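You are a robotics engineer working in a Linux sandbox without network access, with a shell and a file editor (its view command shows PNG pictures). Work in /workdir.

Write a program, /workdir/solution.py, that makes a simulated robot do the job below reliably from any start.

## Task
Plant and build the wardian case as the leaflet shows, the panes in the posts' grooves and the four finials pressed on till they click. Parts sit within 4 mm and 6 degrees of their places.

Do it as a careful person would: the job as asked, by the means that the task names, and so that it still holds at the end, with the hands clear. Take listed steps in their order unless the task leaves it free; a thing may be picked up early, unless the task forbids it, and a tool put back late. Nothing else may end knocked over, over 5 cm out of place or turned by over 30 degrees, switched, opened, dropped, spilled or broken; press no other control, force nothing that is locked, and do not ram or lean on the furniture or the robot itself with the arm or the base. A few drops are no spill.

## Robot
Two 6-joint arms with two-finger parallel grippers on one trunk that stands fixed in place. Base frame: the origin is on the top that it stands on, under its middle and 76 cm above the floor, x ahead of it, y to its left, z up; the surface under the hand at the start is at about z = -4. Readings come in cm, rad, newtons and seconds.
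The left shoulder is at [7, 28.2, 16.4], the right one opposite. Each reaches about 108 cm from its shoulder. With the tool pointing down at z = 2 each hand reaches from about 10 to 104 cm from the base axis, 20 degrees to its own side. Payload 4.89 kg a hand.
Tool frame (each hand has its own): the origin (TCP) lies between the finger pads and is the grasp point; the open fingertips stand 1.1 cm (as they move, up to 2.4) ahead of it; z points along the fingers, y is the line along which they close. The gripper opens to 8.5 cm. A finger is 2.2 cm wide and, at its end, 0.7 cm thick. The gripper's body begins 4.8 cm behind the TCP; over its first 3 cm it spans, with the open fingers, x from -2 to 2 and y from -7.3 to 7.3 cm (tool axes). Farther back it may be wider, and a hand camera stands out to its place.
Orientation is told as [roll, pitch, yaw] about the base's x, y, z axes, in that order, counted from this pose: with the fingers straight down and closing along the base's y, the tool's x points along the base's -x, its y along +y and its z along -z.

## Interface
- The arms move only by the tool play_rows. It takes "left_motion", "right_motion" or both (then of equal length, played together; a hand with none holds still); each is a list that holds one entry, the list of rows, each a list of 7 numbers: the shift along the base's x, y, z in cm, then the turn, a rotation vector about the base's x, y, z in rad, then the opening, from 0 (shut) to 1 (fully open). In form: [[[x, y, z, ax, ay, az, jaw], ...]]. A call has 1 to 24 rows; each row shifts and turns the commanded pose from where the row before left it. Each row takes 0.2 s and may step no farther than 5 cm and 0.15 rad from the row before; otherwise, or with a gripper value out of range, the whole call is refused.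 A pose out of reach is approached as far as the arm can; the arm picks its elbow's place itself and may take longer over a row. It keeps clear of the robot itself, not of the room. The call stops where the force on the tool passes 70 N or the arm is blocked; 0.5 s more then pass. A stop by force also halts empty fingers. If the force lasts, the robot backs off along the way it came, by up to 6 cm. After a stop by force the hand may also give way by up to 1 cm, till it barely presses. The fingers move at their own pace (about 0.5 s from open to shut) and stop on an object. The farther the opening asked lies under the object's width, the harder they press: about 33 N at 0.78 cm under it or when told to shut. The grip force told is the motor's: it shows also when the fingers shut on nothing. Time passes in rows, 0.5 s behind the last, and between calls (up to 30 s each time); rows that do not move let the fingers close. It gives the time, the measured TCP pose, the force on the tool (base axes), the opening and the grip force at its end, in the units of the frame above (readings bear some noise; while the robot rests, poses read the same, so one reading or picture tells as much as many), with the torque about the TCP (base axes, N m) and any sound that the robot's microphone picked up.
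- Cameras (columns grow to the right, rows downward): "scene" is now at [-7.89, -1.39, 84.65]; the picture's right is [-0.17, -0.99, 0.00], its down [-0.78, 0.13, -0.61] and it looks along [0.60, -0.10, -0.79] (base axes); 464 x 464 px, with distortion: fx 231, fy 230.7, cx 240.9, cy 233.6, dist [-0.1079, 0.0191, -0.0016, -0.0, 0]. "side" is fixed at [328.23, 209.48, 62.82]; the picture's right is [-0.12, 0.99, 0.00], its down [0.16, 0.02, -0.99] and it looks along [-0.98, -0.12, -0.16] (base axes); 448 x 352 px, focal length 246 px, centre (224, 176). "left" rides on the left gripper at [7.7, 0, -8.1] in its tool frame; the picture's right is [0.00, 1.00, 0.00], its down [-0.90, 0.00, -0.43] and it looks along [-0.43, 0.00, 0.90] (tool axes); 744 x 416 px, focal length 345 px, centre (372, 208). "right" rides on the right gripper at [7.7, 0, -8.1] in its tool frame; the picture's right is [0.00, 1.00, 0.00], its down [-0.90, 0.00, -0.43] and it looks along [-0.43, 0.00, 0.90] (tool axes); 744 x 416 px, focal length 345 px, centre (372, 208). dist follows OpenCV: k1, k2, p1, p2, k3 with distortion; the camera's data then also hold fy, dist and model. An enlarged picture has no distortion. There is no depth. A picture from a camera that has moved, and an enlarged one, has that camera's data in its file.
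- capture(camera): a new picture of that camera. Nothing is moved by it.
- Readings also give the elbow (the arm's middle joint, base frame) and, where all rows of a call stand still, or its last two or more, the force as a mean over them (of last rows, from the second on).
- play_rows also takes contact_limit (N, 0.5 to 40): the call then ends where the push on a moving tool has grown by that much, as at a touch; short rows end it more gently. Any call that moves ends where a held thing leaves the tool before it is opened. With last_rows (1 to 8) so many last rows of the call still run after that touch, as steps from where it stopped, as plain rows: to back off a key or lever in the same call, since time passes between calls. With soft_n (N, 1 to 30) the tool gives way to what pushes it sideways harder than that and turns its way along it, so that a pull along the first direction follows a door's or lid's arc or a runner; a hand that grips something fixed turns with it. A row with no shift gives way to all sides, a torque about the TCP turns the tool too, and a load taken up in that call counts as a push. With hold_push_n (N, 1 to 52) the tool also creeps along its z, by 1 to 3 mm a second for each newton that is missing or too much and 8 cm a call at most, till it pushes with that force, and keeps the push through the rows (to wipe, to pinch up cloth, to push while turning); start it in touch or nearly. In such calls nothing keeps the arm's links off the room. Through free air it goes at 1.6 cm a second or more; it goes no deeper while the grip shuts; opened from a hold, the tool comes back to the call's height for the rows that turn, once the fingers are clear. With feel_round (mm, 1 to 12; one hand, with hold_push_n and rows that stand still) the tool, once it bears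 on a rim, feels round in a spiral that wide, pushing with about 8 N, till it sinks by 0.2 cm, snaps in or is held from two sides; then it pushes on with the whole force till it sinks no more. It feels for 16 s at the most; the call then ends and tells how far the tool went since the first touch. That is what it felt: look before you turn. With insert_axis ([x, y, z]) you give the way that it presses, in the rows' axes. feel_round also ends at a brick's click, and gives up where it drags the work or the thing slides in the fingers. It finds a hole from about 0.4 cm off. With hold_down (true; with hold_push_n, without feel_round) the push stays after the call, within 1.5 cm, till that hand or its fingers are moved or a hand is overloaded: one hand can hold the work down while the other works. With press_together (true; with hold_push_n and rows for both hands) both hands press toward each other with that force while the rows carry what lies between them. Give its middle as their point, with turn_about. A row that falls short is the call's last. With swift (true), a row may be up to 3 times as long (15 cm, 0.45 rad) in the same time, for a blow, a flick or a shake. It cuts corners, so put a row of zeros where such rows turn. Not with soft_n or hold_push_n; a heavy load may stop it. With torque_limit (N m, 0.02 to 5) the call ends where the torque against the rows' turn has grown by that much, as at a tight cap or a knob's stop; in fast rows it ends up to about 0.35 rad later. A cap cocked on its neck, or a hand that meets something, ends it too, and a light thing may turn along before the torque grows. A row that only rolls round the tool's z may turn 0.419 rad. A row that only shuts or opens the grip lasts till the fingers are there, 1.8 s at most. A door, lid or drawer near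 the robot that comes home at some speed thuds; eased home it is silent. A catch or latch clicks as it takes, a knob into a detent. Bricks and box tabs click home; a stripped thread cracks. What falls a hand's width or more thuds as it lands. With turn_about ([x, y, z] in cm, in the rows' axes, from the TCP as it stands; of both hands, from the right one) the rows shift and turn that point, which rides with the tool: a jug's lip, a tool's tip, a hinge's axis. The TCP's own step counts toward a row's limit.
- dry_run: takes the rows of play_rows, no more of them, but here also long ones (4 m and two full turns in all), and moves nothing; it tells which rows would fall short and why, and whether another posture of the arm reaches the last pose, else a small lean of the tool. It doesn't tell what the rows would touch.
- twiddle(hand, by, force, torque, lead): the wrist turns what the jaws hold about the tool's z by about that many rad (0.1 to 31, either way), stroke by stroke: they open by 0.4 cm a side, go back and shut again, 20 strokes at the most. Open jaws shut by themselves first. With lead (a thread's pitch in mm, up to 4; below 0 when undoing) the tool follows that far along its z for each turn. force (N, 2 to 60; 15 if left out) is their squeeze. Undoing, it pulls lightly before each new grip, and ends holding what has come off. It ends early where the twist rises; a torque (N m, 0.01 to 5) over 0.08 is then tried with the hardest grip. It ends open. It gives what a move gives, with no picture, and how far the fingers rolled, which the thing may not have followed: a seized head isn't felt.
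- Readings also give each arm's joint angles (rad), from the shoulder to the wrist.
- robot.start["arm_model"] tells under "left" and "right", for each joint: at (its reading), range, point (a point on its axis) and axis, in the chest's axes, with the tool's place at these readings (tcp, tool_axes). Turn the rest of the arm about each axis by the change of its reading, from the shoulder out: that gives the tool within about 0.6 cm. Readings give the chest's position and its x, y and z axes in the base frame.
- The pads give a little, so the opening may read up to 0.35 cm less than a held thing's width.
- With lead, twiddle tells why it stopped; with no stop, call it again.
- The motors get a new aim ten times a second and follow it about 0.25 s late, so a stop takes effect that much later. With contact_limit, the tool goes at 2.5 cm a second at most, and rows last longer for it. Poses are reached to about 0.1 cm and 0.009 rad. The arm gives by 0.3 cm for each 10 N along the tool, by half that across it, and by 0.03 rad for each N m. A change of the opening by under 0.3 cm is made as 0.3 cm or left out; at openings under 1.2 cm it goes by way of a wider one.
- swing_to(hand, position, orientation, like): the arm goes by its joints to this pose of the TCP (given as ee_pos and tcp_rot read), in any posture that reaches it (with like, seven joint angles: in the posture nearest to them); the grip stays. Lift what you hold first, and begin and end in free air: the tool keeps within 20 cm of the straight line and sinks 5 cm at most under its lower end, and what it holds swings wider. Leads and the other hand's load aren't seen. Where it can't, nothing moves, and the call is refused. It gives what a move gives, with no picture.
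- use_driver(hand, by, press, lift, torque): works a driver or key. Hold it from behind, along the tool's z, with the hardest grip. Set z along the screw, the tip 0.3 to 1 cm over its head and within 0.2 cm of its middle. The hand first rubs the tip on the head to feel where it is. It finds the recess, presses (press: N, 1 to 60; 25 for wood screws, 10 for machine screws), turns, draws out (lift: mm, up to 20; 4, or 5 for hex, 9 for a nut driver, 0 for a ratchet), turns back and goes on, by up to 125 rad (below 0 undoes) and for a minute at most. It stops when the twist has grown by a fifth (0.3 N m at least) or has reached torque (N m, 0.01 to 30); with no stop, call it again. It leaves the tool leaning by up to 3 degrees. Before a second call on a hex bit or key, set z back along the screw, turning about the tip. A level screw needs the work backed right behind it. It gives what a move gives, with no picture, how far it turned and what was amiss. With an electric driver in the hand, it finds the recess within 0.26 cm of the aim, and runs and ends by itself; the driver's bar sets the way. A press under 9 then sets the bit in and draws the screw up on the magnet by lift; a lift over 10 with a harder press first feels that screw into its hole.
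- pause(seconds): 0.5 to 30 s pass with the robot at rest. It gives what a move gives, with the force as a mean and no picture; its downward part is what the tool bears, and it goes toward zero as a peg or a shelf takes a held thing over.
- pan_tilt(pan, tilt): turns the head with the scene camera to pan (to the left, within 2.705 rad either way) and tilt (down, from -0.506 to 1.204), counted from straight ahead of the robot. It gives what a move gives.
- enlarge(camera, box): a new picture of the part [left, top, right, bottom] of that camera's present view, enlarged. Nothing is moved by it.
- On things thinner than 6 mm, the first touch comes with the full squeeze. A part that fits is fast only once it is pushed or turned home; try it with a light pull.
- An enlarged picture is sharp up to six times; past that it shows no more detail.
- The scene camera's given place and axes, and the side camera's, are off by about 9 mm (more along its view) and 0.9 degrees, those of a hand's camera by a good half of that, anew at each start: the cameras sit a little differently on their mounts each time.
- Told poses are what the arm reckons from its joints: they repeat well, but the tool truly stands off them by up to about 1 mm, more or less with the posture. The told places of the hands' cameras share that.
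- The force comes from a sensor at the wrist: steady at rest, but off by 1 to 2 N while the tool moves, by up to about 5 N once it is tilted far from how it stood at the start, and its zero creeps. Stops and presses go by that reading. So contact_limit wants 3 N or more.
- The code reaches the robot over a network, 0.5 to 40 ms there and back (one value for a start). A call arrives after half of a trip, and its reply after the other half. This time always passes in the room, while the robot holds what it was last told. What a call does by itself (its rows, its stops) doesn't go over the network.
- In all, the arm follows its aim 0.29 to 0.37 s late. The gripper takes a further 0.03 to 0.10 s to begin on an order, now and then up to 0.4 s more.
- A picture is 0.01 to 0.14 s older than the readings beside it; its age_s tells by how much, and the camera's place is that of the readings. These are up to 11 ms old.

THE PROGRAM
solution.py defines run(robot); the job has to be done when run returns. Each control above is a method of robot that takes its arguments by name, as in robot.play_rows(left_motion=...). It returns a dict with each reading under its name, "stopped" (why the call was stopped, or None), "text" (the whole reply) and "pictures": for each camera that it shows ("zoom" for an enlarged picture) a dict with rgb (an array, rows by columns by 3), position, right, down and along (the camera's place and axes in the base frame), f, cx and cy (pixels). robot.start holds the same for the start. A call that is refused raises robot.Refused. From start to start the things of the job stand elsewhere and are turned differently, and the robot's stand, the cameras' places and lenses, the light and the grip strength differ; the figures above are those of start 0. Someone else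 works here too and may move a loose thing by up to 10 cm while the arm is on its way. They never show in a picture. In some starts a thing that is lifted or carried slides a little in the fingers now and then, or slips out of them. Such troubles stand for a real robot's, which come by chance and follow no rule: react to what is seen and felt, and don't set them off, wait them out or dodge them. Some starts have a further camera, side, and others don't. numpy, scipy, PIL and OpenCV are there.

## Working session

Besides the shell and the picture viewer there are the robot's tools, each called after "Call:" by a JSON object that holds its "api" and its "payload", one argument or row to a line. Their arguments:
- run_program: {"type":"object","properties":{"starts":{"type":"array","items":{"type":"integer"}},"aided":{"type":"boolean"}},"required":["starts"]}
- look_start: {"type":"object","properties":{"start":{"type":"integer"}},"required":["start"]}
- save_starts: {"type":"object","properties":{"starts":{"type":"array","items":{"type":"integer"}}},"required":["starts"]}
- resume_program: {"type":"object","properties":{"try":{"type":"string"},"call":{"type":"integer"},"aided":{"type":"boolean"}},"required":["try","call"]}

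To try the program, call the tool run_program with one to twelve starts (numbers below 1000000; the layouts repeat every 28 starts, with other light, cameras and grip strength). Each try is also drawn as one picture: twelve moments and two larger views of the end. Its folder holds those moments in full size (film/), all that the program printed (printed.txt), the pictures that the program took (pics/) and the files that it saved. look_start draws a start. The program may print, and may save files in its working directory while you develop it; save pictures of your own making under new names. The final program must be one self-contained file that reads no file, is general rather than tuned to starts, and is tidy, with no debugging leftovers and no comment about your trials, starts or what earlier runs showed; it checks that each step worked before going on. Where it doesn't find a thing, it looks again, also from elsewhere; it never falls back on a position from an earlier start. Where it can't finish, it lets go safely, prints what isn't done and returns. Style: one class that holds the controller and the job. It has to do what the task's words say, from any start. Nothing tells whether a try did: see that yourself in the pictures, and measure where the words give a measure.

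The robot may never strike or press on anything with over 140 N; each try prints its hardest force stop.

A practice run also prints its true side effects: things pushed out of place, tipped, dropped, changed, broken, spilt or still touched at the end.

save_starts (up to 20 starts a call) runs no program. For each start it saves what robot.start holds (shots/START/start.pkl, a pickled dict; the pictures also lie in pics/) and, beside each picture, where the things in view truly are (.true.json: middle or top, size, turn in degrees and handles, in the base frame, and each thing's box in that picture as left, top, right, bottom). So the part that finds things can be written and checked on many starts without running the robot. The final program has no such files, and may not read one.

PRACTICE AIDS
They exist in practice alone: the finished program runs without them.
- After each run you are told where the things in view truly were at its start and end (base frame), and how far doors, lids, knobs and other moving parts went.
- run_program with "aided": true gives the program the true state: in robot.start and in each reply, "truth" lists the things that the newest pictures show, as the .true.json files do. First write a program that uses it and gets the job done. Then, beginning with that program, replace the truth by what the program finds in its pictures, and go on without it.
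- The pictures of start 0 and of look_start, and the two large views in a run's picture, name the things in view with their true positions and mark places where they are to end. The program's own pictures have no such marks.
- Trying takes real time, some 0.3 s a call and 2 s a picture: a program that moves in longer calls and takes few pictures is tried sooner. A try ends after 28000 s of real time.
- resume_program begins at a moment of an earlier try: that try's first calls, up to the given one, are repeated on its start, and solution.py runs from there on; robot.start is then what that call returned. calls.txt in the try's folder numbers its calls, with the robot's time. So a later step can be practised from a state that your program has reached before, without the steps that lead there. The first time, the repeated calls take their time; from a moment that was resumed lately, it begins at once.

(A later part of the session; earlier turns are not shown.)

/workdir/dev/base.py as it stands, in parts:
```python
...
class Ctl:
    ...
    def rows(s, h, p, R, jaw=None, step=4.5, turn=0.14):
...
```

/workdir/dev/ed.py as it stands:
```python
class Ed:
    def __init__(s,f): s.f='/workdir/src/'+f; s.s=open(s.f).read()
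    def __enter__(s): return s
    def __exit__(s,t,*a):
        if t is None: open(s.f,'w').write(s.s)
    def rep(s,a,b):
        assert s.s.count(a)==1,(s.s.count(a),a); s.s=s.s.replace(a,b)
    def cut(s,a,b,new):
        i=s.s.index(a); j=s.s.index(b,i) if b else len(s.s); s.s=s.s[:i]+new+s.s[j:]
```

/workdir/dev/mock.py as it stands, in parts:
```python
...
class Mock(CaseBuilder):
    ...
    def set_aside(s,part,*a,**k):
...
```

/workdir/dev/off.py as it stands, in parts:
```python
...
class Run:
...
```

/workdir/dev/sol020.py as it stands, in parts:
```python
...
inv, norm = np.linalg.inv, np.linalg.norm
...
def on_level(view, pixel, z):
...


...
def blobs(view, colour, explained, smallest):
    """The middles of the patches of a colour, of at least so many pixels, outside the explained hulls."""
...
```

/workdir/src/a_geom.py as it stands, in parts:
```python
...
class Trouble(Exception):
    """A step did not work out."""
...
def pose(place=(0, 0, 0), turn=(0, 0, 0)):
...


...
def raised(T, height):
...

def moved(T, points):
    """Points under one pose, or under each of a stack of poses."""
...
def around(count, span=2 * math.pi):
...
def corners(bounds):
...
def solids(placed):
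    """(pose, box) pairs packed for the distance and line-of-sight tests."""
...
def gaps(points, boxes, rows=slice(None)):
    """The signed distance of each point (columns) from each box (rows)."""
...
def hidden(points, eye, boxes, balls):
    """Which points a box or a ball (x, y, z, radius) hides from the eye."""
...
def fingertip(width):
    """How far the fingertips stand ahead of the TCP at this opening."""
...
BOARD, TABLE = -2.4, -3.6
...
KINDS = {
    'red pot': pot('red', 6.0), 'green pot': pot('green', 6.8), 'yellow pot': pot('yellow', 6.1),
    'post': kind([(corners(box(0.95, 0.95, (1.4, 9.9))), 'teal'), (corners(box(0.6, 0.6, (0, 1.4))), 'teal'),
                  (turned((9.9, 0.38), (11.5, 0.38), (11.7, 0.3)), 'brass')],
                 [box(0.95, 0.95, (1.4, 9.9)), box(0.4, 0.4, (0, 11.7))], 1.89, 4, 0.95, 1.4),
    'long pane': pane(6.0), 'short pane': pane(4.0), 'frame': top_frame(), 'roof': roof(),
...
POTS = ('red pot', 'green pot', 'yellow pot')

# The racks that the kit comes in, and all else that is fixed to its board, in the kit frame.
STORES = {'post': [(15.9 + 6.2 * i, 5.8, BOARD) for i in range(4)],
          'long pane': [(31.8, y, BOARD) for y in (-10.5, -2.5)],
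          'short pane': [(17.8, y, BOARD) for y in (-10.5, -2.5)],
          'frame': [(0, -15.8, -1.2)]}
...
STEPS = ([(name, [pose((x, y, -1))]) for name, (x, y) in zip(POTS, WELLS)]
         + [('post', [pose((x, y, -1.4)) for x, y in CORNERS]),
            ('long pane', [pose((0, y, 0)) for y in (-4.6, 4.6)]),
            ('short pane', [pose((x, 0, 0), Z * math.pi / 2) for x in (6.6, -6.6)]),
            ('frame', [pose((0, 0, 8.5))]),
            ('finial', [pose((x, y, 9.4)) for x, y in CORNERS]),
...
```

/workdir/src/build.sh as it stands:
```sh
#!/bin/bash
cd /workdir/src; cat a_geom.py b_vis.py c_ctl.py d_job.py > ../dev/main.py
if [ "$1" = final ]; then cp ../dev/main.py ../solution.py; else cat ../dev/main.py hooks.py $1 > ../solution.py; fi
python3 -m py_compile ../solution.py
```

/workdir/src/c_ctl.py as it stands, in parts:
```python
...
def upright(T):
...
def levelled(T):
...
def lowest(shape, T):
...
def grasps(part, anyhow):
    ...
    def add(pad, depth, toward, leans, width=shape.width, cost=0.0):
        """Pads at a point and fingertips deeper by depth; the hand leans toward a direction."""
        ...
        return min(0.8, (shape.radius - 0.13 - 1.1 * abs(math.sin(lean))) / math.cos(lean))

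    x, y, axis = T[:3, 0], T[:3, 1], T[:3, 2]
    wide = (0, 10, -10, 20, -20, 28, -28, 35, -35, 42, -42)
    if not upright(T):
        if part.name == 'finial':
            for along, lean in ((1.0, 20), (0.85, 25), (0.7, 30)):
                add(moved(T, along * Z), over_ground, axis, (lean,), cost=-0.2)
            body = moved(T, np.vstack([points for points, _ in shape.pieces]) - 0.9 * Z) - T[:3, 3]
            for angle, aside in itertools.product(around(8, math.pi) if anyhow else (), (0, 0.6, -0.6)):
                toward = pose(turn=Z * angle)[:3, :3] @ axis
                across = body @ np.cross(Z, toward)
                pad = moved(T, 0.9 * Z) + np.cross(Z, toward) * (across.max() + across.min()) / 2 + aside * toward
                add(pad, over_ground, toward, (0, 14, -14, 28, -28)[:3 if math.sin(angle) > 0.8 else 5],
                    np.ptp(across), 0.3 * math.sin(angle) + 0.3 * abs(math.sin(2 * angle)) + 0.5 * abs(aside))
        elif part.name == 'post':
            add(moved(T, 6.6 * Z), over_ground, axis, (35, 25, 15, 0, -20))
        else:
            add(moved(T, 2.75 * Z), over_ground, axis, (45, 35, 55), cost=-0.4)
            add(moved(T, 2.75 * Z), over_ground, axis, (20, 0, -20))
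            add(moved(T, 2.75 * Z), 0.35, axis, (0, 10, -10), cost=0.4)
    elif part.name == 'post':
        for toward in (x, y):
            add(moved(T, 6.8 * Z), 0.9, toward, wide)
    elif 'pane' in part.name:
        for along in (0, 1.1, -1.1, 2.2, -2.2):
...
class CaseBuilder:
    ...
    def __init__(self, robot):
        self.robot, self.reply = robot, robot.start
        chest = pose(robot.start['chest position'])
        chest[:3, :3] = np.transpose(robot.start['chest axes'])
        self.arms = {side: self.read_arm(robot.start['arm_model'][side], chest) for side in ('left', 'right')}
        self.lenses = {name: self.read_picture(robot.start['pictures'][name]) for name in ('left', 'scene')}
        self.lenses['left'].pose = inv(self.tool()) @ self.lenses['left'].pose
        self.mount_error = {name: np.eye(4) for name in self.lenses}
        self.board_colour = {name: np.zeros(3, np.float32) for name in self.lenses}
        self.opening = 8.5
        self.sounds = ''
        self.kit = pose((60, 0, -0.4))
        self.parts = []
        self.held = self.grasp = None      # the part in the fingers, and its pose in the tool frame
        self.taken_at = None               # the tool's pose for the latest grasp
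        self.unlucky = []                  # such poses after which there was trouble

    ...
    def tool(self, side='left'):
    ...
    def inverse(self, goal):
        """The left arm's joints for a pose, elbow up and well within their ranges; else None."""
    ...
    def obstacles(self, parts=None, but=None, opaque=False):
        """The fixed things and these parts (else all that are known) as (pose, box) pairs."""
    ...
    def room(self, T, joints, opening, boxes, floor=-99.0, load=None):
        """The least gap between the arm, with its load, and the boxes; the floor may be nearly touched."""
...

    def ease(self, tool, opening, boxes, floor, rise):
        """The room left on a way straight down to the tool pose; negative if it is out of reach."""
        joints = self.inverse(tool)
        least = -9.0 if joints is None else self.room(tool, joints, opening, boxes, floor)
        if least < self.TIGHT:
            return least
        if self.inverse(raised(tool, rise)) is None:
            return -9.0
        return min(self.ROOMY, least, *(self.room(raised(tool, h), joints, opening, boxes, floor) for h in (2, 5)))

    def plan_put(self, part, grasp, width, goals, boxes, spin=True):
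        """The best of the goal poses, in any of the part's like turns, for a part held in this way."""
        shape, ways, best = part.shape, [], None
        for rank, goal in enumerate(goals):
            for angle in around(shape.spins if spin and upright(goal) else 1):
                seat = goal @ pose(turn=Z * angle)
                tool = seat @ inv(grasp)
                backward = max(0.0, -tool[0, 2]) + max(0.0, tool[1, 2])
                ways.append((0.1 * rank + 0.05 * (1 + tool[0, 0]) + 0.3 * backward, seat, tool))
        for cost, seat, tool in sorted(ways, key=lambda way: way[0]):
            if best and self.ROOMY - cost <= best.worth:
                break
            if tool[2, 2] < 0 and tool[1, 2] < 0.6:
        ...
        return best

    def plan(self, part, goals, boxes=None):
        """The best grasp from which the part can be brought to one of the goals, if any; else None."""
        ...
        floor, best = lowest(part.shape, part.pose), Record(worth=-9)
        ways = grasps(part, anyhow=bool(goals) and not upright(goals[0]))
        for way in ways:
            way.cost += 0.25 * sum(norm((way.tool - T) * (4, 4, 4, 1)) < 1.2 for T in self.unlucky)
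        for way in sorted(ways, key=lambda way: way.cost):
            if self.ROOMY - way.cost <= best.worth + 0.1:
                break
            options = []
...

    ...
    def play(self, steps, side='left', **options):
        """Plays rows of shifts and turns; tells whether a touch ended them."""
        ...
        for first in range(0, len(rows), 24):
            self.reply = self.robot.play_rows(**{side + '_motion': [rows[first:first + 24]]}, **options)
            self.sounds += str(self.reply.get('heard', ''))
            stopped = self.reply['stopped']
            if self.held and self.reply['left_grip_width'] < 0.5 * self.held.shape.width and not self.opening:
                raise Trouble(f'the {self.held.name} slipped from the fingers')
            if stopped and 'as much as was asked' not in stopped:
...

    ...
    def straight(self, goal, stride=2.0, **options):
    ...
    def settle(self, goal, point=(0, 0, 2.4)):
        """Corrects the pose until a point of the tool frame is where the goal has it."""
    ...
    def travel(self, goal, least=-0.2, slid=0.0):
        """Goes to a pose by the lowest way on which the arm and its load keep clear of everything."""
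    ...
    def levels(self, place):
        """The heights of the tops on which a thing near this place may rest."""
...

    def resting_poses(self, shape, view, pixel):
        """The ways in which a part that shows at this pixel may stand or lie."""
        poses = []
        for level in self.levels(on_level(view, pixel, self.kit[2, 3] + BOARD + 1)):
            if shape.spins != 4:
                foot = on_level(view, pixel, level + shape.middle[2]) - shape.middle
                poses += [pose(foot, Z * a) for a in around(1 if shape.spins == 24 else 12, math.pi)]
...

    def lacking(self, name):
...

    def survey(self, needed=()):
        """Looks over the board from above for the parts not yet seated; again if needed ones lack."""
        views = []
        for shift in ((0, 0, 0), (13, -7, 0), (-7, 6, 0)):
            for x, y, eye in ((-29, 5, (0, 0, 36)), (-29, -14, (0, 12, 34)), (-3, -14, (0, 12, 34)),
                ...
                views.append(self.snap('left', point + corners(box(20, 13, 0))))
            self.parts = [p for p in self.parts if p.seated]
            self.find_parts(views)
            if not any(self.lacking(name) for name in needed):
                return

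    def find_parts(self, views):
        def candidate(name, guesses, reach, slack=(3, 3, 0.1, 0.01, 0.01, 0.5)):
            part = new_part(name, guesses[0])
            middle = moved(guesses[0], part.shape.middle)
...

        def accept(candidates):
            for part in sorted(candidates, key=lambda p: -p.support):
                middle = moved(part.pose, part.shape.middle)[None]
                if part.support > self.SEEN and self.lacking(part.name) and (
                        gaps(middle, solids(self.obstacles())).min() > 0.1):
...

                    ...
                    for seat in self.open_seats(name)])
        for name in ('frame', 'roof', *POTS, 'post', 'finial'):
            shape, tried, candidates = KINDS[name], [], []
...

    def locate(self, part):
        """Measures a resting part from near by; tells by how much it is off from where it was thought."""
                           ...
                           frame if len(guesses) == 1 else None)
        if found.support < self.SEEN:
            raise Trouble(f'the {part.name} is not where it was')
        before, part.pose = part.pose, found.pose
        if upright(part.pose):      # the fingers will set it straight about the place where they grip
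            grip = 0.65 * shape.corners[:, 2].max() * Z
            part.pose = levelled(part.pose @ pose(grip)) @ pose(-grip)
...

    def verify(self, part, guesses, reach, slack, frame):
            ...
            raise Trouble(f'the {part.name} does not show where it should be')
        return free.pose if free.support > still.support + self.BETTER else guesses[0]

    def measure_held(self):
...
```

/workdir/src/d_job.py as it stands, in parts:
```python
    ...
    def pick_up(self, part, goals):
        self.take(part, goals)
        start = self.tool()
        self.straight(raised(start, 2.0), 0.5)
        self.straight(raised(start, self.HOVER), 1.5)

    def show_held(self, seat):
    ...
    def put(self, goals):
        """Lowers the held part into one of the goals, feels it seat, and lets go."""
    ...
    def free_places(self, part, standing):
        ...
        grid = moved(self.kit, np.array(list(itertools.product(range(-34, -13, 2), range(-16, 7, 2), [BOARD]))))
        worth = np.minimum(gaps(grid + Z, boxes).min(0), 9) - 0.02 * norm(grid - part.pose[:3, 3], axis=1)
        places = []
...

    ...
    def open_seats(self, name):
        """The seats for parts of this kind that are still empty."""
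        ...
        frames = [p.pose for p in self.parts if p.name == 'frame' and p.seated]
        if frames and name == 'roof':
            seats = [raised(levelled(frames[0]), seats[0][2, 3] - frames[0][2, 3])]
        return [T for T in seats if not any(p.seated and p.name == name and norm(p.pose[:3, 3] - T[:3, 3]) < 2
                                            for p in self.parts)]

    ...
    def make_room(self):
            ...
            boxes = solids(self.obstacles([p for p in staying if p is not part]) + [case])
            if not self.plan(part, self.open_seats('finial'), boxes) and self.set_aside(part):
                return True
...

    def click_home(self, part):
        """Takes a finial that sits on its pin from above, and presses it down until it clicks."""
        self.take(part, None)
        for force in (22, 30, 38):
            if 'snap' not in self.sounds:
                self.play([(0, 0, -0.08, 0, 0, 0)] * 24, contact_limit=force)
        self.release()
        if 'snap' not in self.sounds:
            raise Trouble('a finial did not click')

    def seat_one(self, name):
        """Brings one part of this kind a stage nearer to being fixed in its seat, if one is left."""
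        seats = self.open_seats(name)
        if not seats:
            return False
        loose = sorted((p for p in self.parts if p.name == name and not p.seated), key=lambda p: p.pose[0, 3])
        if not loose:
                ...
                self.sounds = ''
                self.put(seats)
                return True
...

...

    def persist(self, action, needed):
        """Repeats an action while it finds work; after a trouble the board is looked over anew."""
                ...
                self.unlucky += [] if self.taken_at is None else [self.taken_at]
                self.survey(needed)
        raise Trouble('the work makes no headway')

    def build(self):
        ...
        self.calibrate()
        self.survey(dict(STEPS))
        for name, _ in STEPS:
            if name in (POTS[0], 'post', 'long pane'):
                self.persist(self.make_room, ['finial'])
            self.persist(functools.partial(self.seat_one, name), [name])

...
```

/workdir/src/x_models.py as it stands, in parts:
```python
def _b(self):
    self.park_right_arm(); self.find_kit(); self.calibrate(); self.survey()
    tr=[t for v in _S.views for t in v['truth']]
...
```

View /tmp/a.png

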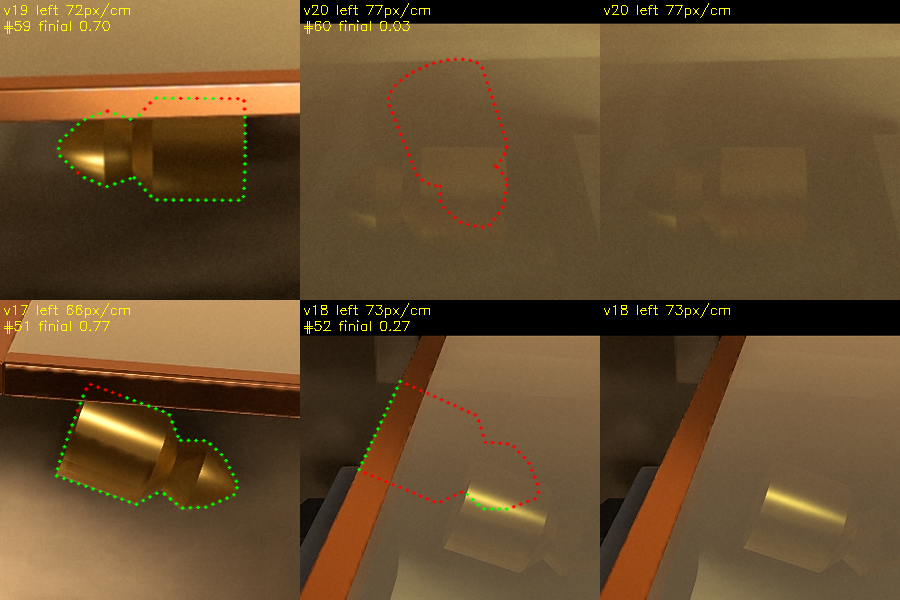

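```bash
cd /workdir; for s in 0 2 3 5 6 8 9 11 20; do echo == $s $(tail -1 runs/020_start$s/log.txt); python3 dev/lg.py 020_start$s q | grep -v 'set_aside call\|back_off call' | awk '!(/ loca finial/ && /0\.[6-9][0-9] \[/)' | sed 's/ parts .*lacking/ lacking/' | cut -c1-150 | awk '$1<1000 || '$s'!=6'; done
```

```text
== 0 1236.3 cpu 346.104588993
10 #0 find plinth 0.92 [870] [62. 3.38 -0.88] yaw -0.2 tilt 0.2 err [-0.5 0.18 0.72] 180.0 0
182 #59 loca red pot 0.09 [173] [20.4 3.93 -1.05] yaw 5.0 tilt 0.1 err [0.81 9.68 0.01] 91.0 0
182.1 TROUBLE take the red pot is not where it was
308 #115 held green pot 0.34/0.70 [187, 148] [38.38 9.38 0.6] yaw -29.3 tilt 2.0 err [-0.02 -0.06 -0.03] 94.0 2
366 #127 held yellow pot 0.50/0.63 [182, 121] [58.88 3.49 14.27] yaw 40.0 tilt 0.8 err [0.08 -0.05 -0.06] 73.0 0
474 #147 held post 0.44/0.71 [148, 117] [55.81 -1.09 9.35] yaw 40.0 tilt 0.6 err [0.21 -0.03 -0.19] -140.0 1
517 #157 held post 0.61/0.70 [145, 24] [55.89 -1.3 3.92] yaw -0.2 tilt 1.6 err [0.09 -0.04 -0.12] 180.0 0
590 #169 held long pane 0.31/0.80 [353, 562] [62.36 -1.28 13.91] yaw -80.1 tilt 1.7 err [-0.03 -0.02 -0.03] 100.0 2
668 #177 look long pane 0.56/0.63 [205, 83] [62.41 7.91 3.72] yaw -0.0 tilt 1.5 err [0.11 -0.14 -0.02] -180.0 0
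689 #181 held short pane 0.51/0.78 [286, 455] [68.92 3.23 19.87] yaw -90.5 tilt 0.6 err [-0.08 -0.02 0.04] 91.0 0
733 #187 held short pane 0.63/0.80 [274, 417] [55.72 3.54 20.] yaw 90.1 tilt 0.7 err [0.12 -0.01 -0.14] -89.0 0
756 #189 look short pane 0.67/0.80 [143, 268] [55.82 3.32 3.58] yaw 90.7 tilt 0.3 err [0.12 -0.02 -0.15] -89.0 0
795.8 EV 410 row 4 touch w {} [62.37, -1.26, 10.22] F [-0.3, 0.2, 1.8] w 1.88
817.3 EV 426 row 4 (left hand): the held thing left the tool; the commanded p {} [30.18, 9.42, 1.86] F [0.4, -0.3, 0.5] w 0.0
818.9 TROUBLE seat_one the finial slipped from the fingers
836.1 lacking {'roof': 1}
962 #233 held finial 0.53/0.69 [53, 46] [55.72 -1.35 14.76] yaw 63.9 tilt 1.7 err [0.03 -0.09 0.02] 61.0 1
1023 #241 held finial 0.50/0.60 [68, 28] [55.66 8.06 15.18] yaw 139.7 tilt 2.4 err [-0.04 -0.08 -0.05] 137.0 0
1094 #251 held finial 0.55/0.62 [64, 31] [68.91 -1.22 11.18] yaw -145.8 tilt 2.3 err [0.11 -0.06 -0.06] -160.0 1
1144.8 TROUBLE seat_one no roof was found
1213 #273 held roof 0.65/0.73 [600, 743] [62.4 3.4 20.6] yaw -180.0 tilt 0.8 err [0.01 -0.04 -0.03] 0.0 1
1236.3 cpu 346.104588993
== 2 969.8 cpu 142.353010936
477 #103 look long pane 0.86/0.93 [265, 65] [62.52 -1.24 3.87] yaw 0.4 tilt 1.2 err [-0.1 -0.08 0.04] -180.0 0
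570 #115 look short pane 0.70/0.77 [196, 265] [69.12 3.4 3.85] yaw -89.4 tilt 0.4 err [0.01 0.06 0.02] 91.0 0
653.6 EV 354 row 4 touch w {} [62.54, -1.27, 10.29] F [-0.6, 0.3, 1.2] w 1.88
969.8 cpu 142.353010936
== 3 923.9 cpu 213.287748071
304 #90 held post 0.60/0.68 [133, 137] [69.08 7.77 11.09] yaw 40.0 tilt 1.1 err [0.02 0.04 0.12] -140.0 0
380 #102 held post 0.55/0.78 [176, 111] [56.04 7.92 10.93] yaw -80.1 tilt 1.5 err [-0.02 -0.02 -0.05] 100.0 1
561 #126 held short pane 0.82/0.92 [356, 402] [56.04 3.4 20.18] yaw -89.3 tilt 0.7 err [-0.02 -0.04 0.01] 90.0 1
621.6 EV 335 row 4 touch w {} [62.53, -1.4, 10.18] F [0.5, -0.1, 2.3] w 1.89
653 #138 held finial 0.56/0.74 [68, 46] [69.07 7.69 15.16] yaw 69.7 tilt 2.1 err [0.01 0.06 0.09] 85.0 3
675 #140 look finial 0.69/0.78 [73] [69.18 7.85 10.44] yaw 150.1 tilt 0.0 err [0.02 0.02 0.07] 166.0 0
718 #146 held finial 0.76/0.84 [55, 47] [56.01 7.78 15.16] yaw 57.2 tilt 3.0 err [-0.05 -0.05 -0.01] -160.0 3
785 #154 held finial 0.61/0.69 [68, 29] [56.04 -1.49 15.2] yaw 127.2 tilt 3.1 err [-0.03 -0.03 0.03] 136.0 0
841 #162 held finial 0.70/0.77 [67, 27] [69.14 -1.36 15.11] yaw -147.9 tilt 1.0 err [-0.02 0.01 0.04] -159.0 1
923.9 cpu 213.287748071
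== 5 1078.9 cpu 354.38480585400004
419 #148 held post 0.63/0.73 [133, 131] [69.24 7.57 11.35] yaw -39.9 tilt 0.5 err [0.1 0.03 -0.01] 140.0 0
457 #154 held post 0.61/0.68 [146, 99] [56.01 -1.58 11.56] yaw -39.8 tilt 0.2 err [0.07 -0.02 0.01] 141.0 0
497 #160 held post 0.60/0.80 [163, 119] [55.92 7.56 11.46] yaw -79.7 tilt 0.3 err [0.08 0.02 0.01] 100.0 0
609 #174 look long pane 0.41/0.44 [246, 4]
632 #178 held short pane 0.35/0.78 [245, 468] [69.15 3.08 18.42] yaw 90.6 tilt 0.5 err [0.01 0.04 -0.03] -89.0 0
697 #186 look short pane 0.62/0.78 [129, 289] [55.83 2.98 3.81] yaw 90.7 tilt 0.5 err [-0.01 -0.06 -0.04] -90.0 0
738.3 EV 379 row 4 touch w {} [62.6, -1.62, 10.29] F [-0.2, -0.6, 1.4] w 1.88
783.9 EV 402 row 9 touch w {} [67.41, 8.76, 11.61] F [0.1, -0.4, 2.1] w 1.49
786 #198 held finial 0.61/0.69 [61, 30] [69.23 7.67 11.34] yaw 149.1 tilt 1.1 err [0.09 0.03 -0.01] 140.0 2
848 #208 held finial 0.57/0.64 [68, 40] [55.99 -1.62 15.35] yaw 100.2 tilt 0.8 err [0.05 0.04 -0.01] 112.0 0
920 #217 held finial 0.57/0.64 [68, 29] [56. -1.64 15.3] yaw 124.2 tilt 0.6 err [0.16 -9.27 4.95] 161.0 0
1054 #233 held roof 0.26/0.74 [640, 780] [62.55 2.87 20.09] yaw -82.8 tilt 0.3 err [0.01 0.04 0.04] -83.0 0
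1078.9 cpu 354.38480585400004
== 6 1511.0 cpu 405.134445972
112.9 EV 45 row 4 (left hand): the held thing left the tool; the commanded p {} [46.33, 15.83, 0.17] F [0.2, -0.4, -0.1] w 0.0
114.3 TROUBLE set_aside the finial slipped from the fingers
227.8 EV 91 row 5 touch w {} [42.1, 3.17, 0.24] F [0.2, 0.2, 0.6] w 1.48
356.6 EV 167 row 4 (left hand): the held thing left the tool; the commanded p {} [46.71, -5.09, 7.54] F [1.0, -0.5, -0.5] w 0.0
358.1 TROUBLE set_aside the finial slipped from the fingers
603 #186 held post 0.59/0.74 [129, 124] [69.15 7.44 11.68] yaw 80.3 tilt 1.1 err [-0.09 -0.06 0.14] -100.0 0
814 #216 look long pane 0.61/0.83 [213, 60] [62.53 7.55 3.83] yaw -0.5 tilt 0.1 err [0.09 0.06 -0.] 180.0 0
924 #232 held frame 0.24/0.89 [741, 771] [62.56 2.95 15.89] yaw 80.1 tilt 0.8 err [-0.08 -0.04 0.06] -100.0 1
939.7 EV 498 row 4 touch w {} [62.64, -1.67, 10.72] F [0.3, 0.1, 1.3] w 1.87
== 8 1199.9 cpu 260.943877319
210 #61 held green pot 0.58/0.68 [179, 156] [36.69 -7.67 5.67] yaw 40.7 tilt 0.3 err [-0.04 -0.04 0.] 118.0 1
285 #73 held yellow pot 0.47/0.71 [178, 129] [59.08 8.21 14.37] yaw 40.5 tilt 0.5 err [-0.05 0.04 -0.] -105.0 0
436 #97 held post 0.60/0.76 [147, 103] [56.07 13.09 11.38] yaw -80.1 tilt 0.8 err [-0.06 0.02 0.01] 100.0 1
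478 #103 held long pane 0.47/0.91 [403, 534] [62.75 3.75 15.04] yaw -80.1 tilt 0.1 err [0.02 -0.02 -0.03] 100.0 0
626 #121 held short pane 0.75/0.89 [313, 411] [56.13 8.48 20.05] yaw -89.8 tilt 0.2 err [0. 0.02 -0.12] 90.0 0
690.1 EV 364 row 4 touch w {} [62.66, 3.57, 10.19] F [-0.1, 0.0, 1.7] w 1.89
712 #132 loca finial 0.11 [50] [28.77 -8.92 -2.08] yaw 77.2 tilt 90.0 err [-16.26 -4.38 0.05] -9.0 90
711.7 TROUBLE take the finial is not where it was
785 #160 held finial 0.33/0.70 [67, 42] [69.38 13.16 14.74] yaw 73.0 tilt 3.6 err [-0.04 -0.01 -0.03] 69.0 3
803 #162 held finial 0.42/0.63 [53, 22] [69.3 12.83 10.41] yaw 151.2 tilt 0.4 err [-0.02 -0.04 0.04] 146.0 1
860 #170 held finial 0.40/0.72 [59, 25] [55.9 3.84 14.95] yaw 143.5 tilt 0.3 err [-0.03 -0.03 -0.02] 67.0 3
928 #178 held finial 0.65/0.82 [55, 46] [56.17 12.98 15.27] yaw 55.5 tilt 0.8 err [0.14 9.31 5.] 104.0 0
998 #186 held finial 0.60/0.77 [53, 30] [69.26 3.75 15.56] yaw 132.2 tilt 0.4 err [-0.06 -0.02 0.09] 137.0 1
997.8 TROUBLE put there is no room to set the finial down
1090 #212 held finial 0.64/0.71 [66, 31] [69.26 3.63 15.28] yaw -149.1 tilt 2.3 err [-0.06 -0.04 0.01] -139.0 0
1109.8 EV 572 row 9 touch w {} [67.36, 2.57, 11.75] F [0.2, -2.9, 3.5] w 1.47
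1199.9 cpu 260.943877319
== 9 1247.8 cpu 324.234925174
111.8 EV 46 row 8 (left hand): the held thing left the tool; the commanded p {} [38.98, 14.53, 7.33] F [0.3, -0.2, 0.1] w 0.0
114.0 TROUBLE set_aside the finial slipped from the fingers
254 #113 held yellow pot 0.56/0.64 [178, 125] [59.05 8.5 14.44] yaw 39.4 tilt 0.6 err [0.03 0.05 -0.02] 71.0 1
323 #127 held post 0.60/0.68 [123, 126] [69.09 13.01 11.48] yaw 80.2 tilt 1.4 err [-0.03 -0.13 0.21] -100.0 0
330.0 EV 172 row 8 touch w {} [69.14, 12.91, 7.81] F [0.8, 0.2, 0.2] w 1.89
332 #129 held post 0.71/0.79 [114, 84] [69.1 13.04 5.4] yaw 0.1 tilt 0.6 err [-0.01 -0.01 0.03] -180.0 1
384.0 EV 204 row 9 touch w {} [56.0, 3.76, 7.86] F [-0.1, 0.1, 0.5] w 1.89
386 #139 held post 0.62/0.70 [121, 65] [55.89 3.85 5.6] yaw 0.4 tilt 2.2 err [-0.13 0. 0.24] -180.0 1
501 #155 look long pane 0.76/0.90 [260, 6] [62.51 3.74 3.76] yaw -0.2 tilt 1.5 err [-0.11 -0.11 0.] 180.0 0
521 #159 held long pane 0.46/0.87 [267, 567] [62.54 13.08 15.87] yaw 80.0 tilt 0.7 err [0.02 0.03 -0.09] -100.0 1
547 #161 look long pane 0.51/0.78 [278, 119] [62.48 13.11 3.75] yaw 0.2 tilt 0.4 err [0.06 -0.04 -0.01] -180.0 0
590 #167 look short pane 0.69/0.76 [249, 260] [69.09 8.47 3.78] yaw -89.9 tilt 1.1 err [-0.13 0.02 0.02] 90.0 0
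611 #171 held short pane 0.79/0.89 [218, 424] [55.9 8.52 20.17] yaw 90.0 tilt 0.5 err [-0.01 0.07 -0.09] -90.0 0
709.4 EV 384 row 9 touch w {} [67.34, 13.94, 11.63] F [0.6, 0.8, -0.7] w 1.47
712 #185 held finial 0.61/0.74 [61, 30] [69.22 12.96 11.19] yaw 153.5 tilt 0.4 err [-4.2 13.21 13.33] -15.0 90
717 #187 held finial 0.68/0.78 [66, 42] [69.09 3.85 19.23] yaw 103.4 tilt 3.6 err [-4.33 4.1 21.37] -15.0 90
726.4 EV 396 row 9 touch w {} [67.35, 13.95, 11.54] F [0.3, 0.8, -0.9] w 1.47
741 #191 held finial 0.63/0.70 [67, 49] [69.08 12.93 17.14] yaw 66.8 tilt 0.8 err [-4.33 13.18 19.28] -15.0 90
757 #193 held finial 0.48/0.65 [49, 31] [69.41 13.06 11.22] yaw 156.1 tilt 0.1 err [-4.01 13.31 13.36] -15.0 90
769 #195 held finial 0.44/0.69 [67, 51] [69.01 13. 17.16] yaw 64.1 tilt 2.0 err [-4.41 13.25 19.3] -15.0 90
837 #203 held finial 0.57/0.71 [68, 29] [55.86 3.9 15.22] yaw 142.9 tilt 1.5 err [-0.06 0.05 0.06] -160.0 1
845.6 EV 458 row 9 touch w {} [54.11, 3.77, 11.72] F [0.7, 1.5, -0.8] w 1.47
917 #215 held finial 0.50/0.61 [67, 42] [55.9 13.19 15.36] yaw -96.4 tilt 1.6 err [-0.02 0.04 -0.] -111.0 0
940 #217 look finial 0.83/0.89 [74, 18] [55.86 13.06 10.35] yaw 150.0 tilt 0.2 err [0.05 0.01 -0.01] 136.0 0
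989 #223 held finial 0.65/0.77 [54, 32] [69.01 3.83 15.42] yaw 133.8 tilt 0.9 err [-0.1 -0.01 0.06] 117.0 1
989.4 TROUBLE put there is no room to set the finial down
1074 #244 held finial 0.36/0.72 [56, 33] [69.3 3.99 15.39] yaw -143.3 tilt 0.5 err [-0.11 0.04 0.03] -161.0 1
1081.1 EV 579 row 9 touch w {} [67.12, 2.71, 11.51] F [1.9, 1.0, 0.1] w 1.47
1091 #248 held finial 0.65/0.77 [59, 30] [68.97 3.88 17.19] yaw 128.0 tilt 0.7 err [-0.05 0.04 0.03] 112.0 1
1150.2 EV 622 row 4 (left hand): the held thing left the tool; the commanded p {} [30.44, 0.4, 12.08] F [0.5, 0.4, -0.4] w 0.0
1151.5 TROUBLE seat_one the roof slipped from the fingers
1223 #267 held roof 0.67/0.74 [629, 765] [62.51 8.47 20.65] yaw -99.8 tilt 0.8 err [-0. 0.03 -0.01] -100.0 1
1247.8 cpu 324.234925174
== 11 984.3 cpu 187.865014019
401 #101 held post 0.56/0.74 [152, 108] [56.03 7.98 11.34] yaw -80.4 tilt 0.9 err [-0.01 -0.02 0.09] 100.0 1
443 #107 held long pane 0.78/0.89 [294, 547] [62.79 -1.29 16.26] yaw -80.2 tilt 0.1 err [0.05 0.02 -0.09] 100.0 0
469 #109 look long pane 0.84/0.90 [336, 66] [62.64 -1.5 3.93] yaw -0.1 tilt 0.7 err [-0.1 0. 0.08] -180.0 0
545 #119 held short pane 0.77/0.89 [244, 442] [69.29 3.18 20.36] yaw -89.7 tilt 1.0 err [-0.05 -0.02 0.01] 90.0 1
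651.5 EV 349 row 4 touch w {} [62.63, -1.48, 10.34] F [-0.9, -0.2, 1.8] w 1.89
761 #147 held finial 0.48/0.65 [58, 37] [56.19 -1.47 15.24] yaw 104.0 tilt 0.9 err [-0.05 0.03 -0.01] 157.0 0
832 #155 held finial 0.63/0.76 [68, 28] [56.09 7.76 15.11] yaw 140.4 tilt 1.3 err [-0.05 0.07 -0.04] 148.0 1
894 #163 held finial 0.63/0.80 [67, 25] [69.29 -1.39 19.11] yaw 132.5 tilt 1.1 err [-0.05 0.02 0.06] 136.0 1
984.3 cpu 187.865014019
== 20 998.1 cpu 174.683795433
9 #0 find plinth 0.92 [864] [67.38 7.53 -1.68] yaw 0.2 tilt 0.7 err [-0.12 -0.67 -0.08] 180.0 0
460 #103 held long pane 0.60/0.85 [384, 547] [67.41 3.56 16.11] yaw -80.9 tilt 0.2 err [-0.11 -0. -0.] 100.0 0
618 #121 held short pane 0.65/0.90 [328, 426] [60.92 8.23 20.05] yaw 89.1 tilt 0.3 err [-0. 0.07 -0.16] -90.0 0
680.3 EV 354 row 4 touch w {} [67.53, 3.42, 10.24] F [0.8, 0.0, 0.7] w 1.87
783 #141 held finial 0.51/0.64 [68, 27] [60.79 3.65 15.34] yaw 138.6 tilt 2.2 err [-0.13 0.09 0.03] 126.0 2
998.1 cpu 174.683795433
```

```bash
cd /workdir; for s in 0 6 9 15 26; do echo == $s; python3 dev/lg.py 020_start$s | grep -B2 'left the tool' | grep -v '^--' | sed 's/(left hand): the held thing left the tool; the commanded p {}/LEFT/' | cut -c1-140; done; echo; echo all finial grips; grep -h -A4 'set_aside call.*finial' runs/020*/log.txt | grep ' tool ' | sed 's/  */ /g' | awk '{print $(NF-1), $NF}' | tr '\n' ';'
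```

```text
== 0
816 #197 loca finial 0.87 [68] [29.84 9.35 -2.12] yaw 1.0 tilt 90.0 err [-0.05 -0.09 0.04] 91.0 90
817.3 tool [30.22 9.42 -0.09] z [-0.34 -0.01 -0.94] x [-0.94 -0.02 0.34] w 1.48 32.9
817.3 EV 426 row 4 LEFT [30.18, 9.42, 1.86] F [0.4, -0.3, 0.5] w 0.0
== 6
111 #55 loca finial 0.75 [67] [45.91 15.25 -3.15] yaw 160.6 tilt 90.0 err [10.87 4.06 -1.09] -6.0 90
112.9 tool [46.14 15.85 -1.42] z [0. 0. -1.] x [-0.34 -0.94 -0.] w 2.68 27.2
112.9 EV 45 row 4 LEFT [46.33, 15.83, 0.17] F [0.2, -0.4, -0.1] w 0.0
353 #114 loca finial 0.87 [67] [46.25 -5.02 -2.02] yaw 0.6 tilt 90.0 err [0.01 -0.01 0.04] 90.0 90
355.1 tool [46.67 -5.07 -0.] z [-0.34 -0. -0.94] x [-0.94 -0.01 0.34] w 1.48 26.5
356.6 EV 167 row 4 LEFT [46.71, -5.09, 7.54] F [1.0, -0.5, -0.5] w 0.0
== 9
107 #52 loca finial 0.87 [68] [60.07 19.87 -3.29] yaw 10.6 tilt 90.0 err [0.05 0.02 0.05] 99.0 92
108.9 tool [60. 19.92 -1.39] z [-0.04 0.24 -0.97] x [-0.17 0.95 0.24] w 2.69 39.8
111.8 EV 46 row 8 LEFT [38.98, 14.53, 7.33] F [0.3, -0.2, 0.1] w 0.0
1147 #254 loca roof 0.78 [659] [30.42 0.47 0.39] yaw 152.4 tilt 0.1 err [0. 0.02 0.03] 152.0 0
1148.7 tool [30.47 0.42 4.58] z [-0. 0. -1.] x [-1. -0.04 0.] w 1.76 40.1
1150.2 EV 622 row 4 LEFT [30.44, 0.4, 12.08] F [0.5, 0.4, -0.4] w 0.0
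== 15
626 #89 loca finial 0.86 [68] [48.12 -4.95 -2.04] yaw 44.5 tilt 90.0 err [0.05 -0.03 0.05] -45.0 92
627.7 tool [48.44 -4.67 -0.01] z [-0.25 -0.24 -0.94] x [-0.67 -0.66 0.35] w 1.47 22.0
627.7 EV 348 row 4 LEFT [48.42, -4.67, 1.94] F [-1.8, 1.2, -0.2] w 0.0
== 26
357 #227 loca finial 0.67 [68] [78.04 -3.05 -1.98] yaw -17.4 tilt 90.0 err [0.06 0.01 0.09] 72.0 90
358.9 tool [77.95 -2.77 -0.06] z [-0.02 0.24 -0.97] x [-0.08 0.97 0.24] w 2.79 23.6
360.3 EV 137 row 4 LEFT [77.93, -2.79, 7.47] F [0.1, -0.2, 1.5] w 0.0

all finial grips
2.81 32.7;1.48 32.4;1.52 34.2;1.48 34.2;1.47 22.7;1.47 22.7;2.79 22.9;1.47 23.1;1.53 22.6;1.47 22.7;1.47 23.2;1.47 23.1;1.47 22.4;1.47 22.6;1.47 22.9;1.47 23.1;1.47 22.4;1.47 22.7;1.47 22.6;1.47 22.7;1.47 23.0;1.47 22.6;1.47 22.0;1.47 22.9;2.67 24.8;2.81 24.6;2.69 28.8;2.69 28.9;2.79 23.6;1.47 37.6;2.68 25.9;2.67 34.1;2.81 33.7;1.49 33.7;2.68 27.2;2.68 27.0;2.81 27.0;1.48 26.9;1.48 26.9;1.48 27.5;1.48 26.8;1.48 26.5;1.48 26.9;2.69 39.8;
```

```bash
cd /workdir; python3 - <<'E'
import sys; sys.path.insert(0,'dev')
from off import *
for s in (0,6,8,9,15):
    R=Run('020_start%d'%s); o=[]
    for i,f in enumerate(R.fits):
        if f['name']=='roof' and f['caller']=='candidate':
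            t=f['truth']; 
            if t and norm(f['pose'][:2,3]-t['centre'][:2])<4: o.append('#%d %.2f'%(i,f['support']))
    print(s,o)
E
python3 dev/lg.py 020_start0 815 840 | cut -c1-250;  python3 dev/lg.py 020_start9 1135 1185 | cut -c1-200
```

```text
0 ['#20 0.28', '#21 0.27', '#22 0.73', '#26 0.09', '#70 0.57', '#71 0.75', '#72 0.25', '#76 0.10', '#202 0.23', '#203 0.23', '#204 0.24', '#205 0.32', '#206 0.24', '#210 0.08', '#263 0.69', '#264 0.73', '#265 0.25', '#269 0.08']
6 ['#20 0.23', '#22 0.75', '#23 0.78', '#66 0.22', '#67 0.20', '#69 0.79', '#125 0.24', '#126 0.48', '#128 0.78', '#129 0.80', '#247 0.19', '#248 0.78', '#269 0.17', '#270 0.76', '#271 0.78', '#305 0.18', '#306 0.79']
8 ['#20 0.75', '#21 0.75', '#137 0.71', '#138 0.33', '#188 0.71', '#189 0.71', '#190 0.72', '#191 0.72', '#192 0.22']
9 ['#20 0.25', '#22 0.79', '#63 0.22', '#64 0.76', '#66 0.80', '#225 0.32', '#226 0.79', '#227 0.79', '#256 0.23', '#257 0.77', '#258 0.37', '#259 0.81']
15 ['#20 0.29', '#21 0.28', '#23 0.17', '#27 0.74', '#100 0.29', '#101 0.28', '#103 0.16', '#107 0.75', '#223 0.28', '#224 0.26', '#225 0.15', '#229 0.73', '#242 0.29', '#243 0.26', '#244 0.17', '#248 0.72', '#262 0.28', '#263 0.27', '#264 0.17', '#268 0.73', '#283 0.28', '#284 0.27', '#285 0.12', '#289 0.74', '#302 0.28', '#303 0.27', '#304 0.18', '#308 0.75', '#329 0.29', '#330 0.26', '#331 0.17', '#335 0.73']
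816 #197 loca finial 0.87 [68] [29.84 9.35 -2.12] yaw 1.0 tilt 90.0 err [-0.05 -0.09 0.04] 91.0 90
817.3 tool [30.22 9.42 -0.09] z [-0.34 -0.01 -0.94] x [-0.94 -0.02 0.34] w 1.48 32.9
817.3 EV 426 row 4 (left hand): the held thing left the tool; the commanded p {} [30.18, 9.42, 1.86] F [0.4, -0.3, 0.5] w 0.0
818.9 TROUBLE seat_one the finial slipped from the fingers
818.9 back_off call 426
821.6 survey call 428
836.1 parts [('finial', [30.0, 9.6, -2.1]), ('finial', [37.0, 14.8, -3.1]), ('finial', [52.2, -9.6, -2.1]), ('finial', [44.2, 5.6, -2.0])] lacking {'roof': 1}
836.1 take call 440 finial
1137 #253 loca roof 0.80 [858] [30.44 0.45 0.42] yaw 152.3 tilt 0.2 err [0.03 -0. 0.06] 152.0 0
1147 #254 loca roof 0.78 [659] [30.42 0.47 0.39] yaw 152.4 tilt 0.1 err [0. 0.02 0.03] 152.0 0
1148.7 tool [30.47 0.42 4.58] z [-0. 0. -1.] x [-1. -0.04 0.] w 1.76 40.1
1150.2 EV 622 row 4 (left hand): the held thing left the tool; the commanded p {} [30.44, 0.4, 12.08] F [0.5, 0.4, -0.4] w 0.0
1151.5 TROUBLE seat_one the roof slipped from the fingers
1151.5 back_off call 622
1154.2 survey call 624
1169.2 parts [('roof', [30.5, 0.6, 0.7])] lacking {}
1169.2 take call 636 roof
```

```bash
cd /workdir/dev; export OMP_NUM_THREADS=1 OPENBLAS_NUM_THREADS=1; cat > e8.py <<'E'
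from ed import Ed
with Ed('c_ctl.py') as e:
    e.cut("            body = moved(T, np.vstack","        elif part.name == 'post':\n            add(moved(T, 6.6","""            body = moved(T, np.vstack([points for points, _ in shape.pieces]) - 0.9 * Z) - T[:3, 3]
            for angle, aside in itertools.product(around(8, math.pi) if anyhow else (), (0, 0.6, -0.6)):
                toward = pose(turn=Z * angle)[:3, :3] @ axis
                across = body @ np.cross(Z, toward)
                pad = moved(T, 0.9 * Z) + np.cross(Z, toward) * (across.max() + across.min()) / 2 + aside * toward
                askew = (0, 0.25, 0.6, 1.0, 0.6)[round(math.asin(math.sin(angle)) * 8 / math.pi)]
                add(pad, over_ground, toward, (0,), np.ptp(across), askew + 0.5 * abs(aside))
                add(pad, over_ground, toward, (14, -14) if askew > 0.5 else (14, -14, 28, -28), np.ptp(across),
                    1.4 * askew + 0.5 * abs(aside))
""")
    e.cut("    def ease(self","    def plan_put(",'''    def ease(self, tool, opening, boxes, floor, rise):
        """The room on a way straight down to the tool pose; less near a joint's end, negative out of reach."""
        arm, joints, over = self.arms['left'], self.inverse(tool), self.inverse(raised(tool, rise))
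        if joints is None or over is None:
            return -9.0
        least = min(self.ROOMY, self.TIGHT + 3 * np.min([(q - arm.low, arm.high - q) for q in (joints, over)]))
        for height in (0, 2, 5):
            if least >= self.TIGHT:
                least = min(least, self.room(raised(tool, height), joints, opening, boxes, floor))
        return least

    def out_of_sight(self, part, tool, boxes):
        """Whether anything, even glass, is between the hand camera and the part."""
        eye = moved(tool, self.lenses['left'].pose[:3, 3])
        return hidden(moved(part.pose, part.shape.middle)[None], eye, boxes, np.empty((0, 4)))[0]

''')
    e.rep("ways.append((0.1 * rank + 0.05","ways.append((0.2 * rank + 0.05")
    e.rep("def plan(self, part, goals, boxes=None):","def plan(self, part, goals=(), boxes=None):")
    e.rep("anyhow=bool(goals) and not upright(goals[0]))","anyhow=not any(map(upright, goals)))")
    e.rep("""for T in self.unlucky)
""","""for T in self.unlucky)
            way.cost += 0.3 * self.out_of_sight(part, raised(way.tool, self.HOVER), boxes)
""")
    e.rep("""            self.reply = self.robot.play_rows(**{side + '_motion': [rows[first:first + 24]]}, **options)
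""","""            try:
                self.reply = self.robot.play_rows(**{side + '_motion': [rows[first:first + 24]]}, **options)
            except self.robot.Refused as refusal:
                raise Trouble(str(refusal)) from refusal
""")
    e.rep("""        if found.support < self.SEEN:
            raise Trouble(f'the {part.name} is not where it was')
""","""        if found.support < self.SEEN:
            if self.out_of_sight(part, self.tool(), solids(self.obstacles(but=part))):
                return 0.0
            raise Trouble(f'the {part.name} is not where it was')
""")
    e.rep("""        return free.pose if free.support > still.support + self.BETTER else guesses[0]
""","""        needed = still.support + (0 if part.name == 'frame' else self.BETTER)
        return free.pose if free.support > needed else guesses[0]
""")
    # survey
    e.rep('''    def resting_poses(self, shape, view, pixel):
        """The ways in which a part that shows at this pixel may stand or lie."""
''','''    def resting_poses(self, shape, view, pixel, height):
        """The ways in which a part may stand or lie whose point at that height shows at this pixel."""
''')
    e.rep("foot = on_level(view, pixel, level + shape.middle[2]) - shape.middle","foot = on_level(view, pixel, level + height) - height * Z")
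    e.rep('''    def survey(self, needed=()):
        """Looks over the board from above for the parts not yet seated; again if needed ones lack."""
        views = []
''','''    def survey(self):
        """Looks over the board from above for the parts not yet seated; from elsewhere if some lack."""
        views, earlier = [], [p for p in self.parts if not p.seated and p.name not in STORES]
''')
    e.rep('''            self.parts = [p for p in self.parts if p.seated]
            self.find_parts(views)
            if not any(self.lacking(name) for name in needed):
                return

    def find_parts(self, views):
''','''            self.parts = [p for p in self.parts if p.seated]
            self.find_parts(views, earlier)
            if not any(self.lacking(name) for name, _ in STEPS):
                return

    def find_parts(self, views, earlier):
        """Looks for parts in the racks, in the open seats, where they were last seen, and then by colour."""
''')
    e.cut("        for name in ('frame', 'roof', *POTS, 'post', 'finial'):","    def locate(",'''        accept([candidate(p.name, [p.pose], (0.5, 0.5, 0, 0, 0, 0.1)) for p in earlier
                if min(abs(lowest(p.shape, p.pose) - z) for z in self.levels(p.pose[:3, 3])) < 0.3], 0.6)
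        for name, colour, height, spread in SIGNS:
            shape, tried, candidates = KINDS[name], [], []
            for view in views if self.lacking(name) else ():
                explained = [moved(p.pose, corners(b + np.array([[-0.3], [0.3]])))
                             for p in self.parts for b in p.shape.boxes]
                for pixel in blobs(view, colour, explained, 0.6 * (view.f / 36) ** 2):
                    guesses = self.resting_poses(shape, view, pixel, height)
                    place = on_level(view, pixel, self.kit[2, 3] + BOARD + 1)
                    if guesses and all(norm(place - other) > 1.0 for other in tried):
                        tried.append(place)
                        turn = 0.35 if shape.radius else 0.14
                        candidates.append(candidate(name, guesses, (spread, spread, 0, 0, 0, turn)))
            accept(candidates)

''')
    e.rep("        def accept(candidates):","        def accept(candidates, least=self.SEEN):")
    e.rep("if part.support > self.SEEN and self.lacking(part.name) and (","if part.support > least and self.lacking(part.name) and (")
with Ed('a_geom.py') as e:
    e.rep('''
# The racks that''','''
# What gives a loose part away: a colour, that colour's height on it, and how far the part may be from it.
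SIGNS = [('frame', 'teal', 0.4, 2.2), ('roof', 'brass', 5.7, 0.8), ('roof', 'teal', 2.0, 2.2),
         ('red pot', 'red', 1.9, 2.2), ('green pot', 'green', 1.9, 2.2), ('yellow pot', 'yellow', 1.9, 2.2),
         ('post', 'teal', 5.0, 2.2), ('finial', 'brass', 1.4, 1.0)]

# The racks that''')
with Ed('d_job.py') as e:
    e.rep('''        start = self.tool()
        self.straight(raised(start, 2.0), 0.5)
        self.straight(raised(start, self.HOVER), 1.5)
''','''        self.straight(raised(self.tool(), self.HOVER), 0.5)
''')
    e.rep("worth = np.minimum(gaps(grid + Z, boxes).min(0), 9) - 0.02 * norm","worth = np.minimum(gaps(grid + Z, boxes).min(0), 8) - 0.04 * norm")
    e.rep('''        if frames and name == 'roof':
            seats = [raised(levelled(frames[0]), seats[0][2, 3] - frames[0][2, 3])]
''','''        if frames and name in ('finial', 'roof'):      # these go where the frame has come to sit
            seats = [raised(levelled(frames[0]), self.kit[2, 3] - frames[0][2, 3]) @ T for T in dict(STEPS)[name]]
''')
    e.rep("if not self.plan(part, self.open_seats('finial'), boxes) and self.set_aside(part):","later = self.plan(part, boxes=boxes)\n            if not (later and later.worth > -0.3) and self.set_aside(part):")
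    e.cut("    def click_home(","    def seat_one(",'''    def click_home(self, part):
        """Presses with the shut fingers on the tip of a finial that sits on its pin, until it clicks."""
        over = pose(part.pose[:3, 3] + (0, 0.2, 3.3 + fingertip(0)), Y * math.pi)
        self.opening = 0.0
        self.travel(raised(over, 3.0))
        self.settle(raised(over, 3.0))
        self.straight(over, 0.5, contact_limit=4)
        for force in (22, 30, 38):
            if 'snap' not in self.sounds:
                self.play([(0, 0, -0.12, 0, 0, 0)] * 24, contact_limit=force)
        self.straight(raised(self.tool(), self.HOVER), 1.0)
        if 'snap' not in self.sounds:
            raise Trouble('a finial did not click')
        self.sounds = ''

''')
    e.rep("                self.sounds = ''\n                self.put(seats)","                self.put(seats)")
    e.rep("def persist(self, action, needed):","def persist(self, action):")
    e.rep("self.survey(needed)","self.survey()")
    e.rep("self.survey(dict(STEPS))","self.survey()")
    e.rep("self.persist(self.make_room, ['finial'])","self.persist(self.make_room)")
    e.rep("self.persist(functools.partial(self.seat_one, name), [name])","self.persist(functools.partial(self.seat_one, name))")
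E
python3 e8.py; ../src/build.sh; sed -i "s/if o.get('contact_limit',0)>20: .*/if o.get('contact_limit',0)>20: s.sounds+='snap'; return True/" mock.py; timeout 570 python3 mock.py "range(28)" "[0]"
```

```text
multiprocessing.pool.RemoteTraceback: 
"""
Traceback (most recent call last):
  File "/workdir/dev/mock.py", line 89, in job
    def job(a): return one(*a)[1]
                       ~~~^^^^
  File "/workdir/dev/mock.py", line 85, in one
    with contextlib.redirect_stdout(io.StringIO()): m.build()
                                                    ~~~~~~~^^
  File "/workdir/dev/main.py", line 1319, in build
    self.persist(self.make_room)
    ~~~~~~~~~~~~^^^^^^^^^^^^^^^^
  File "/workdir/dev/main.py", line 1300, in persist
    if not action():
           ~~~~~~^^
  File "/workdir/dev/main.py", line 1242, in make_room
    later = self.plan(part, boxes=boxes)
TypeError: Mock.plan() missing 1 required positional argument: 'goals'
"""

The above exception was the direct cause of the following exception:

Traceback (most recent call last):
  File "/workdir/dev/mock.py", line 94, in <module>
    for r in p.imap(job,L):
             ~~~~~~^^^^^^^
TypeError: Mock.plan() missing 1 required positional argument: 'goals'
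```

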